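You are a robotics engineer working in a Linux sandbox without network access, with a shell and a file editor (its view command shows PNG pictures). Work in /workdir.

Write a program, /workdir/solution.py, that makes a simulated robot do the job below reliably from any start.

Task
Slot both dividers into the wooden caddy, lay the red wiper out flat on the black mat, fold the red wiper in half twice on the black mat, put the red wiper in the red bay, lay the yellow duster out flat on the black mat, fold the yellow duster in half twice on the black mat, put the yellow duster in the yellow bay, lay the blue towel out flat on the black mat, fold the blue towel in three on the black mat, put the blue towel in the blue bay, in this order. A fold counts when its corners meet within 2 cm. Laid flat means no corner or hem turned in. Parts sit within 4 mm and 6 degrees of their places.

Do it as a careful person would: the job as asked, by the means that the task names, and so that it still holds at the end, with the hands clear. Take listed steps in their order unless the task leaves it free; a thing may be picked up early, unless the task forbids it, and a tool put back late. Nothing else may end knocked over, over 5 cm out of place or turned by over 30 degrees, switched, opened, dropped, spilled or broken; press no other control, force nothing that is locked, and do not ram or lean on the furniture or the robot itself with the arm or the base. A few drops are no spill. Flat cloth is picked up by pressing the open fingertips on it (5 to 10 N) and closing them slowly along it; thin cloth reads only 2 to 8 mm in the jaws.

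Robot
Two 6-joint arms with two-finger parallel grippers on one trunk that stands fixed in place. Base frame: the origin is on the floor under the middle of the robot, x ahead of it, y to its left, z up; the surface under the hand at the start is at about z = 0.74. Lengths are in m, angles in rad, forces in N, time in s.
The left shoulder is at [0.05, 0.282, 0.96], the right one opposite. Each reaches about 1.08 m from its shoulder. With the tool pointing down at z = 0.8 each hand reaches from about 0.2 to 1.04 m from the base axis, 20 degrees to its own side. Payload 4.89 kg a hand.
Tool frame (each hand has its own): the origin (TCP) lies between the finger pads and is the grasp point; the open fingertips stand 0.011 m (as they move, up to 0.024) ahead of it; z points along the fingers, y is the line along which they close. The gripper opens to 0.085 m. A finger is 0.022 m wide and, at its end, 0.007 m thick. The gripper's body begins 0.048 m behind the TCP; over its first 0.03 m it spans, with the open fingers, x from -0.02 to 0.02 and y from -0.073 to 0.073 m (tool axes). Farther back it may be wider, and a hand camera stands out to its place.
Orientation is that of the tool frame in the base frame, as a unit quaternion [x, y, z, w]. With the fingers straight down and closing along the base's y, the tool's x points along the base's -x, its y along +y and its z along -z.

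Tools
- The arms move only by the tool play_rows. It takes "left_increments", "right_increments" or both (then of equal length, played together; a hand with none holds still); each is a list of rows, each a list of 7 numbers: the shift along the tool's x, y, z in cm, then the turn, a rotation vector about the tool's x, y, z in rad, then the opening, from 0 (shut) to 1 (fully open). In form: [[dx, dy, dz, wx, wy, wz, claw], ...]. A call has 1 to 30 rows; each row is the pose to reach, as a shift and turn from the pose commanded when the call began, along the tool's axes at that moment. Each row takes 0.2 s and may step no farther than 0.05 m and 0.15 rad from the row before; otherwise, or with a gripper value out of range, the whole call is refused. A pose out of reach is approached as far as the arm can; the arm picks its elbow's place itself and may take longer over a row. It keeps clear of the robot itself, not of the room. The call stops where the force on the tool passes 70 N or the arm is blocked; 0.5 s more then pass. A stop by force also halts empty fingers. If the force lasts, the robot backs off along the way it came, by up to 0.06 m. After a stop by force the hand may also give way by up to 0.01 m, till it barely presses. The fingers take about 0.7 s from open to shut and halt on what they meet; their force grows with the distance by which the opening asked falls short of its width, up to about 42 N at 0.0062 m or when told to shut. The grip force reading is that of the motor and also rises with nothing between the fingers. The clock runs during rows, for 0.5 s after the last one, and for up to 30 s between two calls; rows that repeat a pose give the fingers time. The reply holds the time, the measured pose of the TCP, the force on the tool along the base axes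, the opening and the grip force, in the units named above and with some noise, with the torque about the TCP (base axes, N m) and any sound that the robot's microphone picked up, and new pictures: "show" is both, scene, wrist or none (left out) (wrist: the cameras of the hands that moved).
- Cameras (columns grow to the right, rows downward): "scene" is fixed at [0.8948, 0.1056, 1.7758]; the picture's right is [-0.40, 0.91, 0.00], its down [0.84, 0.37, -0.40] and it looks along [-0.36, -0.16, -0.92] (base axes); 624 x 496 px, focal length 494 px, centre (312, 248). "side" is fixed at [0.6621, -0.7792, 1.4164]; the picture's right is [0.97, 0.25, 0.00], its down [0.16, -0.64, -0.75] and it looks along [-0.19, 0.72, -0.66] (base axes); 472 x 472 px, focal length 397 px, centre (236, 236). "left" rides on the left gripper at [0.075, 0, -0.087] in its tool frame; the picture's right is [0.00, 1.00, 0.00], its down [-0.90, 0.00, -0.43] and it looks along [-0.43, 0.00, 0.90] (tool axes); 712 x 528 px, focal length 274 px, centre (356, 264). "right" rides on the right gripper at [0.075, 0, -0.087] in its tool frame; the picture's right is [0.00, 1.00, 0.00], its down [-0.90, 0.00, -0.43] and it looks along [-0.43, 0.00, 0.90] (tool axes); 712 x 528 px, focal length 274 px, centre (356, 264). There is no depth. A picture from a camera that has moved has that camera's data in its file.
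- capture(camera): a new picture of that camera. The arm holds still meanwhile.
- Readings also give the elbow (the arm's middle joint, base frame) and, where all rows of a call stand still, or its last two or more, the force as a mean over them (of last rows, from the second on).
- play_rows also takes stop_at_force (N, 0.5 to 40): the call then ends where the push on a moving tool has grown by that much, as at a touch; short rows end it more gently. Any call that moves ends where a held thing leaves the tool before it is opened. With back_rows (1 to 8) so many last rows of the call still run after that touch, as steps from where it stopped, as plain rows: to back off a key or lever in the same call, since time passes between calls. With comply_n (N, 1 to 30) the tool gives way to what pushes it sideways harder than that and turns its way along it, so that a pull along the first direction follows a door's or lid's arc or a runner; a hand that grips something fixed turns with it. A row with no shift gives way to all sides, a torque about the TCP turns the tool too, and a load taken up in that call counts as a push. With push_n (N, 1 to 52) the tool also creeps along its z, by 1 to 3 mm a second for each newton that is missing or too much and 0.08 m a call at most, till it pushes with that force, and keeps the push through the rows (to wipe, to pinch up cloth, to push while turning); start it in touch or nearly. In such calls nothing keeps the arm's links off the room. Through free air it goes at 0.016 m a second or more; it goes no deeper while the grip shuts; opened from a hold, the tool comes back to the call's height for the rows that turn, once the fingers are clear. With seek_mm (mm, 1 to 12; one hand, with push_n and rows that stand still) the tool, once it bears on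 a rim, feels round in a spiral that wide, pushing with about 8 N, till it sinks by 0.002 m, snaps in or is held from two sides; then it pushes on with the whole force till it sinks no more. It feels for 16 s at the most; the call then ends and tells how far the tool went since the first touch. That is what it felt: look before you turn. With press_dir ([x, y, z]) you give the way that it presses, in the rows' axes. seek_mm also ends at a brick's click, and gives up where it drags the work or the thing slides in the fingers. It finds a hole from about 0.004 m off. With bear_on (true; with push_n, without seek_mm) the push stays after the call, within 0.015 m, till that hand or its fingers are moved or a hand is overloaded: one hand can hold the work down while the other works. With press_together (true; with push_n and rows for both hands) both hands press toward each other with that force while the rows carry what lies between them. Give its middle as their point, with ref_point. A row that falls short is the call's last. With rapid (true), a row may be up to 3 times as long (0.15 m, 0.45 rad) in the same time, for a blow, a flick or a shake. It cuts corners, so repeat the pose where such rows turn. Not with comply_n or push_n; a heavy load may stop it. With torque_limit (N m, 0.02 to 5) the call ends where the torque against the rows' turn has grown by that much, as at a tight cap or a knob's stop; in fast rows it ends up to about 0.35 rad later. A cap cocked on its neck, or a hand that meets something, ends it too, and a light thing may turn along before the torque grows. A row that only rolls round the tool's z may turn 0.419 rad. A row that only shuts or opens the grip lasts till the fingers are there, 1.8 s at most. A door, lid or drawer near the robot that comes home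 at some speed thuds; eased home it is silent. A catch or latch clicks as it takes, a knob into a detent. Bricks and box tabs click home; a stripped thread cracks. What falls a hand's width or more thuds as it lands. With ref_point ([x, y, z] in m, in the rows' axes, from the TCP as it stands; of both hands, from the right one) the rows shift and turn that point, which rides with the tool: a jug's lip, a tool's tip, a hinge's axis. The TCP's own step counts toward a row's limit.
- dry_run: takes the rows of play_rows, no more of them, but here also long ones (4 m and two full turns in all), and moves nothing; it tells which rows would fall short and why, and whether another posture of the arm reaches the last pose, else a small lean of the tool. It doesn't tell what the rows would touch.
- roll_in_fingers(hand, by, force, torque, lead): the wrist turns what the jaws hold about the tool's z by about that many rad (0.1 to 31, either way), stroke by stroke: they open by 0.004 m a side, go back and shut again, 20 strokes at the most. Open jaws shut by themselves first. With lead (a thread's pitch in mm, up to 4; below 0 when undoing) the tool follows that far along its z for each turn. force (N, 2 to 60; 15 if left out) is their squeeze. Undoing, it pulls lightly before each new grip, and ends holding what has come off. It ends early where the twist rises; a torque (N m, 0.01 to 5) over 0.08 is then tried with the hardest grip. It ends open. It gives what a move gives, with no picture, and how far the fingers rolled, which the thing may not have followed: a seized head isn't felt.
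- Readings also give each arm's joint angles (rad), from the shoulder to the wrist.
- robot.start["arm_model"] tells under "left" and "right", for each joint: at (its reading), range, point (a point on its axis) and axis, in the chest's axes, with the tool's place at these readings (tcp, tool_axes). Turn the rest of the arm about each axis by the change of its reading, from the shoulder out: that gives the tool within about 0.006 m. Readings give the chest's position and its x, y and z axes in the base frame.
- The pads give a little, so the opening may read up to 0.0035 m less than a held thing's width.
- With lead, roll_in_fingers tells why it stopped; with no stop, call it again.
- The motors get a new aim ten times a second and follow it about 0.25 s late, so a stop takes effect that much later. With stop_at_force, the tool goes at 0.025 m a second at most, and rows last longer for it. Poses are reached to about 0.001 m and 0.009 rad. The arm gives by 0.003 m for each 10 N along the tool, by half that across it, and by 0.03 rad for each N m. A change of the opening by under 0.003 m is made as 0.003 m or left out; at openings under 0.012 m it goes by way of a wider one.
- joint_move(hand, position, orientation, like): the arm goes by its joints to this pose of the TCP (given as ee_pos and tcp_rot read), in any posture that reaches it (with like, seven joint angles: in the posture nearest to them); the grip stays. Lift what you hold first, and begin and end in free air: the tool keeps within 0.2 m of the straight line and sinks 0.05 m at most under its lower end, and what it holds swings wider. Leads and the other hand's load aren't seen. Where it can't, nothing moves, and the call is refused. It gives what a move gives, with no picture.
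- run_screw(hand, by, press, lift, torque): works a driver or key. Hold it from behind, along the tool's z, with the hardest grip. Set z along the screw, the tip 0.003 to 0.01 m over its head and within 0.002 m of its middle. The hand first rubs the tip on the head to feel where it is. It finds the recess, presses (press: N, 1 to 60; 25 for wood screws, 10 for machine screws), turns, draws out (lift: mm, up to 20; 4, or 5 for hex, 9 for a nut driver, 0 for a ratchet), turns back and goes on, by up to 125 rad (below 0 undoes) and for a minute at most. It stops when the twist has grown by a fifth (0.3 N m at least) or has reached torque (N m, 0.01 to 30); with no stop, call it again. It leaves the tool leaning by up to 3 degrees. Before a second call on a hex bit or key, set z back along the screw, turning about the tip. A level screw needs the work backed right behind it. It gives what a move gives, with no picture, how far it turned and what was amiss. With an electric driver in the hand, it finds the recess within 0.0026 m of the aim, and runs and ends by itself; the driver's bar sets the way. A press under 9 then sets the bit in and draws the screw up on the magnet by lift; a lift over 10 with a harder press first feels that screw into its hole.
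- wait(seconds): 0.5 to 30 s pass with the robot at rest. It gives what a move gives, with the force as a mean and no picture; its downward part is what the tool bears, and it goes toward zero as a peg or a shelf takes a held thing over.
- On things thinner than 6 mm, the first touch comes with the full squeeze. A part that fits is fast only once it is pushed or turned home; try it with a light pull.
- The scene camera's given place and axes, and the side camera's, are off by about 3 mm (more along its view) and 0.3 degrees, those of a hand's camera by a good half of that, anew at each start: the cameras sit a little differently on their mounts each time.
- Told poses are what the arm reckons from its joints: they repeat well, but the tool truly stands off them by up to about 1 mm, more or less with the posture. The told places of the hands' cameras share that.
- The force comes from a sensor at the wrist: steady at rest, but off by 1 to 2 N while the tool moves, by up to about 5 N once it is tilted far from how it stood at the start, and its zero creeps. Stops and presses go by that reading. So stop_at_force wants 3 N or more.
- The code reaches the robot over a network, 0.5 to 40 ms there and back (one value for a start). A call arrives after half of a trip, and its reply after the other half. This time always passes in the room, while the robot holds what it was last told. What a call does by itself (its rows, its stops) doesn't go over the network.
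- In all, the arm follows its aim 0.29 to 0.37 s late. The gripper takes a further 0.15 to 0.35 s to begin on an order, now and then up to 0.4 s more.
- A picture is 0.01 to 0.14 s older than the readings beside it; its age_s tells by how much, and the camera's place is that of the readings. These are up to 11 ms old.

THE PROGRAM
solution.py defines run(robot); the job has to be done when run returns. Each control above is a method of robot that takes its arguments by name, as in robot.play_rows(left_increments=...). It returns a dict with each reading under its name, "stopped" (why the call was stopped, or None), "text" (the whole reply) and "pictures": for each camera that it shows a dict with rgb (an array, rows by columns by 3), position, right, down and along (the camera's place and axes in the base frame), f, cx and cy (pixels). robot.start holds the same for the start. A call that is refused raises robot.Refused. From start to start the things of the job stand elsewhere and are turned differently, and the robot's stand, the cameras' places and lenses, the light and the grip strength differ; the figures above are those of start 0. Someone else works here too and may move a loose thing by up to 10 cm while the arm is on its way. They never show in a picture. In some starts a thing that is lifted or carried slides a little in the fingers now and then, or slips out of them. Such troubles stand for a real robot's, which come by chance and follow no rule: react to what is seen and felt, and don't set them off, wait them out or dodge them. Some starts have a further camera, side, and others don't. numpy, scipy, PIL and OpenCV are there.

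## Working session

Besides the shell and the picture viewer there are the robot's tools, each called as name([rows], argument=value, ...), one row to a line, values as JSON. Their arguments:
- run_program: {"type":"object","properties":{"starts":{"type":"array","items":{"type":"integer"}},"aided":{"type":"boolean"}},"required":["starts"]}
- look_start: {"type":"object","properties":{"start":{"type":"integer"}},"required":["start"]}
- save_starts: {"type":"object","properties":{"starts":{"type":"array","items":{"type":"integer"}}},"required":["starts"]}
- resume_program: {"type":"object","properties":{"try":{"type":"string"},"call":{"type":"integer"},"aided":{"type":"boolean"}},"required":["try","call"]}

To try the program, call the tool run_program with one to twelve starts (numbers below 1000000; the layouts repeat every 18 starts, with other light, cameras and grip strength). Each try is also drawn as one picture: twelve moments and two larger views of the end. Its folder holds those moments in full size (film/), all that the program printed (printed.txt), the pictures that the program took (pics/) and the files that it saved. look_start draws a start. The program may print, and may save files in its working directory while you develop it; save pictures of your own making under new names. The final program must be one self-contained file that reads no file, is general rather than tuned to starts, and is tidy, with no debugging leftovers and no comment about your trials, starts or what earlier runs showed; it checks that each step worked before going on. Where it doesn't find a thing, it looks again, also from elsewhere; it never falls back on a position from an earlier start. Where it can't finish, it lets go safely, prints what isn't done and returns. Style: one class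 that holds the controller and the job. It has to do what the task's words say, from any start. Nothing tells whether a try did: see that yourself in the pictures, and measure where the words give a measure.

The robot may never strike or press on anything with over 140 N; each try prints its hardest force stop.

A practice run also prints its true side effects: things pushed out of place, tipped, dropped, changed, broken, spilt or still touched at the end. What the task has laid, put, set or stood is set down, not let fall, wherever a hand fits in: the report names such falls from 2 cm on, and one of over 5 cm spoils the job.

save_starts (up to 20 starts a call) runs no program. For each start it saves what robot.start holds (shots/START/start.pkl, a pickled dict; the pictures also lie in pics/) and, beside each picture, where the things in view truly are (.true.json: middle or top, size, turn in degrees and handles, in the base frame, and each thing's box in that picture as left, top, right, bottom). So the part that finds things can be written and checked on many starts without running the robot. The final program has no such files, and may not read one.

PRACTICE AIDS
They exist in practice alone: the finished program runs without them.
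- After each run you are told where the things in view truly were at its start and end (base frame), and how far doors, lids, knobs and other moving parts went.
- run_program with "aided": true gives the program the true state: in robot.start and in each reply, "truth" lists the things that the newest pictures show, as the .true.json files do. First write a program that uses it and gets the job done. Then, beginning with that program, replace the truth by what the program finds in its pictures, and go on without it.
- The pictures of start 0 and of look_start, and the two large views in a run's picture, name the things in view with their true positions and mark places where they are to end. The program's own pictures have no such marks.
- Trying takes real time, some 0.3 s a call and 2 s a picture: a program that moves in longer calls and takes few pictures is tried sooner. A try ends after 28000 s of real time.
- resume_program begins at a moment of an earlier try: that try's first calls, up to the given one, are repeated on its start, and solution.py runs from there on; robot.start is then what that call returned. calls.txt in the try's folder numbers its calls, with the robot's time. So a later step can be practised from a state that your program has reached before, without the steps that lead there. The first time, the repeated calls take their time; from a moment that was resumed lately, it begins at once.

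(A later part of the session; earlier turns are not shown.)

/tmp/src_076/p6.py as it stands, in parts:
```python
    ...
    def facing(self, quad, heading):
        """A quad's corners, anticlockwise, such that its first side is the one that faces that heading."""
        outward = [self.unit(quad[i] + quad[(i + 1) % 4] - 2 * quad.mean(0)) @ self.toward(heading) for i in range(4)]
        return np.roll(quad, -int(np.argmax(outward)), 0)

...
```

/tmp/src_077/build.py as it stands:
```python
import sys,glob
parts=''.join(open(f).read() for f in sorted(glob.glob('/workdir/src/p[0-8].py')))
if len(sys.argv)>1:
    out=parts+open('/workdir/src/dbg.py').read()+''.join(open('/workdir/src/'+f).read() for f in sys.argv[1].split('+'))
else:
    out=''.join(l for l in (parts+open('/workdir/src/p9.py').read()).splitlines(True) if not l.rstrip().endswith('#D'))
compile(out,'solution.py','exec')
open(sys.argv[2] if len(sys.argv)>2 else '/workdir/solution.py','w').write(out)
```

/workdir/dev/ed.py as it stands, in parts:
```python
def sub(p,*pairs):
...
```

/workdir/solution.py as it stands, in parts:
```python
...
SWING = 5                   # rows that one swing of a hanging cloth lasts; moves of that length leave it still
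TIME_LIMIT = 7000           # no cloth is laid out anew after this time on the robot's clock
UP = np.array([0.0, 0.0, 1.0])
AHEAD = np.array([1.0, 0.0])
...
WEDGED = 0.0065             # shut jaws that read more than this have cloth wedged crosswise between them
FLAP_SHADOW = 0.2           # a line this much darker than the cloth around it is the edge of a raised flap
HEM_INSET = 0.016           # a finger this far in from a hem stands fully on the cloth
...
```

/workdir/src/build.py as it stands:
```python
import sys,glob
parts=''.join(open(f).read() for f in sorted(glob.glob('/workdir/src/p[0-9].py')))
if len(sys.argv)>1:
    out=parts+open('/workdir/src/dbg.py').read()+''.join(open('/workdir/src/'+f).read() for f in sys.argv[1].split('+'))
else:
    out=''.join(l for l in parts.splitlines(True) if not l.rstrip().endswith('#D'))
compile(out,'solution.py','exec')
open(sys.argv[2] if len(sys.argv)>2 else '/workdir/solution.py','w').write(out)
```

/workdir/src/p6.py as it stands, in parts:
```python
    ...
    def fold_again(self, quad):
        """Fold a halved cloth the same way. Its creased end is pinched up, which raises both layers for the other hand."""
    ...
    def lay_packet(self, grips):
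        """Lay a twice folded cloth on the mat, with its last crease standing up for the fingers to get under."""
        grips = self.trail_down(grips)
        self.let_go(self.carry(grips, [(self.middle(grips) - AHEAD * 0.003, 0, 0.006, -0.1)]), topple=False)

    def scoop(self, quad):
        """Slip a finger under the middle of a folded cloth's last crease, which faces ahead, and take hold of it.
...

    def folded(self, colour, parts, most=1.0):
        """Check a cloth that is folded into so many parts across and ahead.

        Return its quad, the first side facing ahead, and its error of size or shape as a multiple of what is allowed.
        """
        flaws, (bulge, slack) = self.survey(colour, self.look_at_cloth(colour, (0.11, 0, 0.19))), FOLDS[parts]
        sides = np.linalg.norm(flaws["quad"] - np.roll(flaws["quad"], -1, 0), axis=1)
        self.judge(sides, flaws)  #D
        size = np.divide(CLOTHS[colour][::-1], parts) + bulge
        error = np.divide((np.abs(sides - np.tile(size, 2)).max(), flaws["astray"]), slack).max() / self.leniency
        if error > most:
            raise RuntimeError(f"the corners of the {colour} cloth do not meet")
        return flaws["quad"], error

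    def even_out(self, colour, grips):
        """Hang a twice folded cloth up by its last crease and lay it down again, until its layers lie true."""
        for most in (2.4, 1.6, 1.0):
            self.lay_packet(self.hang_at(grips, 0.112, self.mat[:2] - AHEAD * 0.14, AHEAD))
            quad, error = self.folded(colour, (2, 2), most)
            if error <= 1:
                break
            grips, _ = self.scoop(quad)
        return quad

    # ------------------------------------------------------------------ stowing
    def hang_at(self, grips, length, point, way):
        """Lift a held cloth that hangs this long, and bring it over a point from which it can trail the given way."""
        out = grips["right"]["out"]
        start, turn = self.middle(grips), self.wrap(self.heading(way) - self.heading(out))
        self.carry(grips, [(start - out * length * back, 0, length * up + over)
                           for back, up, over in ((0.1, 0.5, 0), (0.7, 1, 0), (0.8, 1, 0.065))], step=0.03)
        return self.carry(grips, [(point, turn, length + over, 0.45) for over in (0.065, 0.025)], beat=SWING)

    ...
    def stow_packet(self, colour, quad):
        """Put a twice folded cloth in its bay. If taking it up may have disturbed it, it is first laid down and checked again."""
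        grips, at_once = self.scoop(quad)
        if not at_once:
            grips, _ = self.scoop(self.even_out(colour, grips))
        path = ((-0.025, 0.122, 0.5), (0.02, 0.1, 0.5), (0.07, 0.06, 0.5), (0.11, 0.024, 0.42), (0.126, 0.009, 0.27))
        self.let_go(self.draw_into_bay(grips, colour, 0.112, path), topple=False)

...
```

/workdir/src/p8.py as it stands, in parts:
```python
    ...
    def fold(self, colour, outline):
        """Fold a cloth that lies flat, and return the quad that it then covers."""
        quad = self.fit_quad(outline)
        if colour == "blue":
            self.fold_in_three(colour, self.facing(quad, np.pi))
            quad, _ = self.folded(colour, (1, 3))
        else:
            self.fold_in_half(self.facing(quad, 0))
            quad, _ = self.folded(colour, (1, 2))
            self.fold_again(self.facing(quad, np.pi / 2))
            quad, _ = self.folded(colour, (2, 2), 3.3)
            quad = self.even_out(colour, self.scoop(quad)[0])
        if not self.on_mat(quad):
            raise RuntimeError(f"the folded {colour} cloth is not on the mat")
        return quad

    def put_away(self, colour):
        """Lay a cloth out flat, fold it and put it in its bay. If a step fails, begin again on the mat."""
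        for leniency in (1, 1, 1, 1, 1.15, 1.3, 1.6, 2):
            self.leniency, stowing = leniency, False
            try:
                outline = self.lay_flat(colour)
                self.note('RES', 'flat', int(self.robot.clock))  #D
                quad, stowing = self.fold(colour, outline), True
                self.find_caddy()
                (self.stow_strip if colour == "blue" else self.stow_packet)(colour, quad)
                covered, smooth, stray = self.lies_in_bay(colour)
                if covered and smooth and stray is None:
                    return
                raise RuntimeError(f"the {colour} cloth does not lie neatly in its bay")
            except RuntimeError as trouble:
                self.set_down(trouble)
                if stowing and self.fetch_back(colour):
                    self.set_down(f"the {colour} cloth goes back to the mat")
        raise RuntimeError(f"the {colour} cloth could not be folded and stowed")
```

```bash
cd /workdir; for f in $(grep -a -l "goes back to the mat" runs/*/log.txt); do echo $f; grep -a "TROUBLE\|SEE\|RES" $f | grep -a -A2 "goes back" | cut -c1-110 | head -3; done
python3 - <<'E'
import sys; sys.path.insert(0,'dev')
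from ed import sub
sub('p6.py','''    def folded(self, colour, parts, most=1.0):
        """Check a cloth that is folded into so many parts across and ahead.

        Return its quad, the first side facing ahead, and its error of size or shape as a multiple of what is allowed.
        """
''','''    def folded(self, colour, parts):
        """Check a cloth that is folded into so many parts across and ahead. Return its quad, the first side facing ahead."""
''','''        error = np.divide((np.abs(sides - np.tile(size, 2)).max(), flaws["astray"]), slack).max() / self.leniency
        if error > most:''','''        if np.divide((np.abs(sides - np.tile(size, 2)).max(), flaws["astray"]), slack).max() > self.leniency:''',
'''        return flaws["quad"], error

    def even_out(self, colour, grips):
        """Hang a twice folded cloth up by its last crease and lay it down again, until its layers lie true."""
        for most in (2.4, 1.6, 1.0):
            self.lay_packet(self.hang_at(grips, 0.112, self.mat[:2] - AHEAD * 0.14, AHEAD))
            quad, error = self.folded(colour, (2, 2), most)
            if error <= 1:
                break
            grips, _ = self.scoop(quad)
        return quad
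''','''        return flaws["quad"]
''','''            grips, _ = self.scoop(self.even_out(colour, grips))
''','''            self.lay_packet(self.hang_at(grips, 0.112, self.mat[:2] - AHEAD * 0.14, AHEAD))
            grips, _ = self.scoop(self.folded(colour, (2, 2)))
''','quad, _ = self.folded(colour, (1, 3))','quad = self.folded(colour, (1, 3))')
sub('p8.py','quad, _ = self.folded(colour, (1, 3))','quad = self.folded(colour, (1, 3))',
'''            quad, _ = self.folded(colour, (1, 2))
            self.fold_again(self.facing(quad, np.pi / 2))
            quad, _ = self.folded(colour, (2, 2), 3.3)
            quad = self.even_out(colour, self.scoop(quad)[0])
''','''            self.fold_again(self.facing(self.folded(colour, (1, 2)), np.pi / 2))
            quad = self.folded(colour, (2, 2))
''','''                if covered and smooth and stray is None:
''','''                if covered and smooth and stray is None:
                    if leniency > 1:
                        print(f"the {colour} cloth is in its bay, but its corners may not meet")
''')
E
python3 src/build.py; rm -f /tmp/f/log.txt; touch /tmp/f/log.txt; timeout 120 python3 src/fake.py 7 5 11 2>&1 | cut -c1-200
cp solution.py /tmp/keep.py; sed -i 's/^FLAP_SHADOW = 0.2 /FLAP_SHADOW = -1  /; s/^TIME_LIMIT = 7000/TIME_LIMIT = 700/' solution.py; timeout 120 python3 src/fake.py 7 2>&1 | cut -c1-160; cp /tmp/keep.py solution.py
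grep -n "#D\|even_out\|truth\|open(\|self\.note\|self\.tag" solution.py; grep -n "^TIME_LIMIT\|^FLAP_SHADOW\|^class \|^def \|^import\|^from" solution.py; grep -n -i "#.*\b\(run\|trial\|start [0-9]\)" solution.py
python3 - <<'E'
import ast
s=open('/workdir/solution.py').read(); t=ast.parse(s)
c=[n for n in t.body if isinstance(n,ast.ClassDef)][0]; M={f.name for f in c.body if isinstance(f,ast.FunctionDef)}
A=[n for n in ast.walk(t) if isinstance(n,ast.Attribute) and isinstance(n.value,ast.Name) and n.value.id=='self']
st={n.attr for n in A if isinstance(n.ctx,ast.Store)}; ld={n.attr for n in A if isinstance(n.ctx,ast.Load)}
print('undefined',ld-st-M,'unused',M-ld)
E
diff /tmp/tested_137.py solution.py | grep '^>'
```

```text
runs/115_start0/log.txt
  * TROUBLE the red cloth goes back to the mat
  * SEE red  o3.6 ! A130 20%
  * SEE red  o3.2
runs/115_start2/log.txt
  * TROUBLE the red cloth goes back to the mat
  * SEE red  o4.8 ! A147 23%
  * SEE red  o4.4
runs/115_start7/log.txt
  * TROUBLE the red cloth goes back to the mat
  * SEE red  o4.0 ! A171 26%
  * SEE red  o3.2
runs/115_start9/log.txt
  * TROUBLE the yellow cloth goes back to the mat
  * SEE yellow  o3.2 ! A143 22%
  * SEE yellow  o2.4
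runs/117_start9/log.txt
  * TROUBLE the blue cloth goes back to the mat
  * SEE blue  o3.2 ! A160 22%
  * SEE blue  o2.8
all done
7 757  set()
all done
5 764  {'touch pinch/lifts', 'touch pinch/gather'}
all done
11 762  set()
trouble: the red cloth does not lie neatly in its bay
trouble: the red cloth goes back to the mat
trouble: the red cloth does not lie neatly in its bay
trouble: the red cloth goes back to the mat
trouble: the red cloth does not lie neatly in its bay
trouble: the red cloth goes back to the mat
trouble: the red cloth does not lie neatly in its bay
trouble: the red cloth goes back to the mat
trouble: the time is up
trouble: the time is up
trouble: the time is up
not done: lay out, fold and stow the red cloth (the time is up); lay out, fold and stow the yellow cloth (the time is up); lay out, fold and stow the blue cloth
7 714  set()
2:import contextlib
3:import itertools
4:import re
6:import cv2
7:import numpy as np
8:from scipy import ndimage
9:from scipy.spatial.transform import Rotation
16:TIME_LIMIT = 7000           # no cloth is laid out anew after this time on the robot's clock
26:FLAP_SHADOW = 0.2           # a line this much darker than the cloth around it is the edge of a raised flap
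44:class CaddyJob:
1526:def run(robot):
undefined set() unused {'__init__', 'work'}
> TIME_LIMIT = 7000           # no cloth is laid out anew after this time on the robot's clock
> FLAP_SHADOW = 0.2           # a line this much darker than the cloth around it is the edge of a raised flap
>             astray = np.arccos(np.clip(np.array([first["sides"][0], -second["sides"][1]]) @ self.unit(line), -1, 1))
>     def folded(self, colour, parts):
>         """Check a cloth that is folded into so many parts across and ahead. Return its quad, the first side facing ahead."""
>         if np.divide((np.abs(sides - np.tile(size, 2)).max(), flaws["astray"]), slack).max() > self.leniency:
>         return flaws["quad"]
>             self.lay_packet(self.hang_at(grips, 0.112, self.mat[:2] - AHEAD * 0.14, AHEAD))
>             grips, _ = self.scoop(self.folded(colour, (2, 2)))
>             quad = self.folded(colour, (1, 3))
>     def shadow_across(self, pic, bay):
>         """How much darker than its surroundings a line across the cloth in a bay is. A flap that is turned back casts one."""
>         grid = np.stack(np.meshgrid(np.arange(-0.056, 0.02, 0.001), np.arange(-0.04, 0.04, 0.001), indexing="ij"), -1)
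>         points = np.dstack([self.placed(self.caddy, grid + bay[:2]), np.full(grid.shape[:2], FLOOR + 0.006)])
>         value = cv2.blur(self.shades(self.sample(pic, points))[2], (5, 1))
>         return float(np.median(1 - (value / (ndimage.grey_closing(value, (15, 1)) + 1e-6)).min(0)))
> 
>         """Whether a cloth covers its bay's label, whether it lies smooth, and the outline of what lies elsewhere on the caddy."""
>         smooth = colour == "blue" or self.shadow_across(pic, bay) < FLAP_SHADOW * self.leniency
>                 return covered, smooth, outline
>         return covered, smooth, None
>         covered, _, stray = self.lies_in_bay(colour)
>             quad = self.folded(colour, (1, 3))
>             self.fold_again(self.facing(self.folded(colour, (1, 2)), np.pi / 2))
>             quad = self.folded(colour, (2, 2))
>                 covered, smooth, stray = self.lies_in_bay(colour)
>                 if covered and smooth and stray is None:
>                     if leniency > 1:
>                         print(f"the {colour} cloth is in its bay, but its corners may not meet")
>                 raise RuntimeError(f"the {colour} cloth does not lie neatly in its bay")
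```

View /workdir/runs/137_start75/film.png

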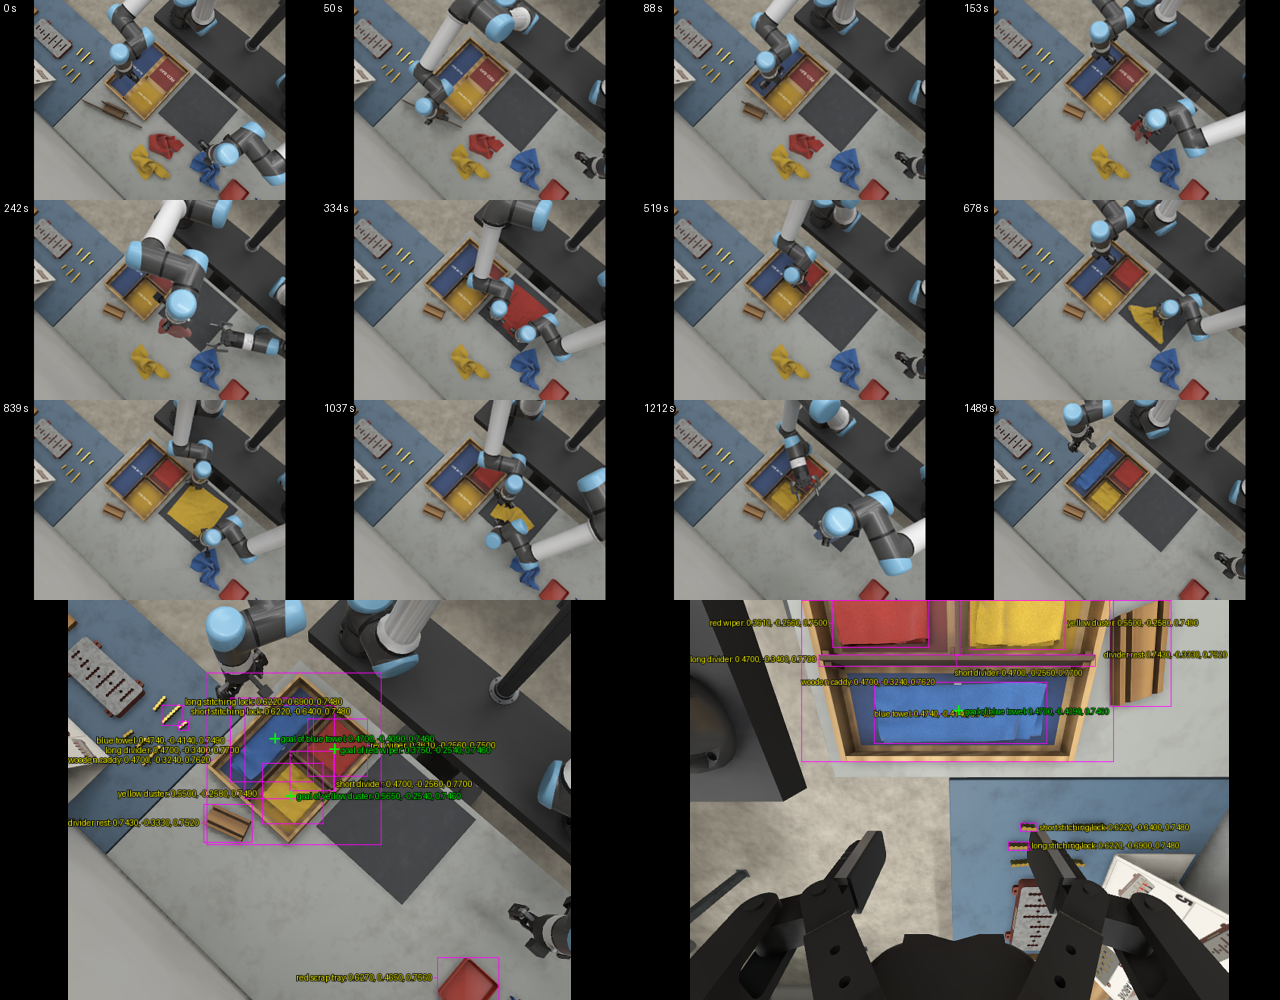

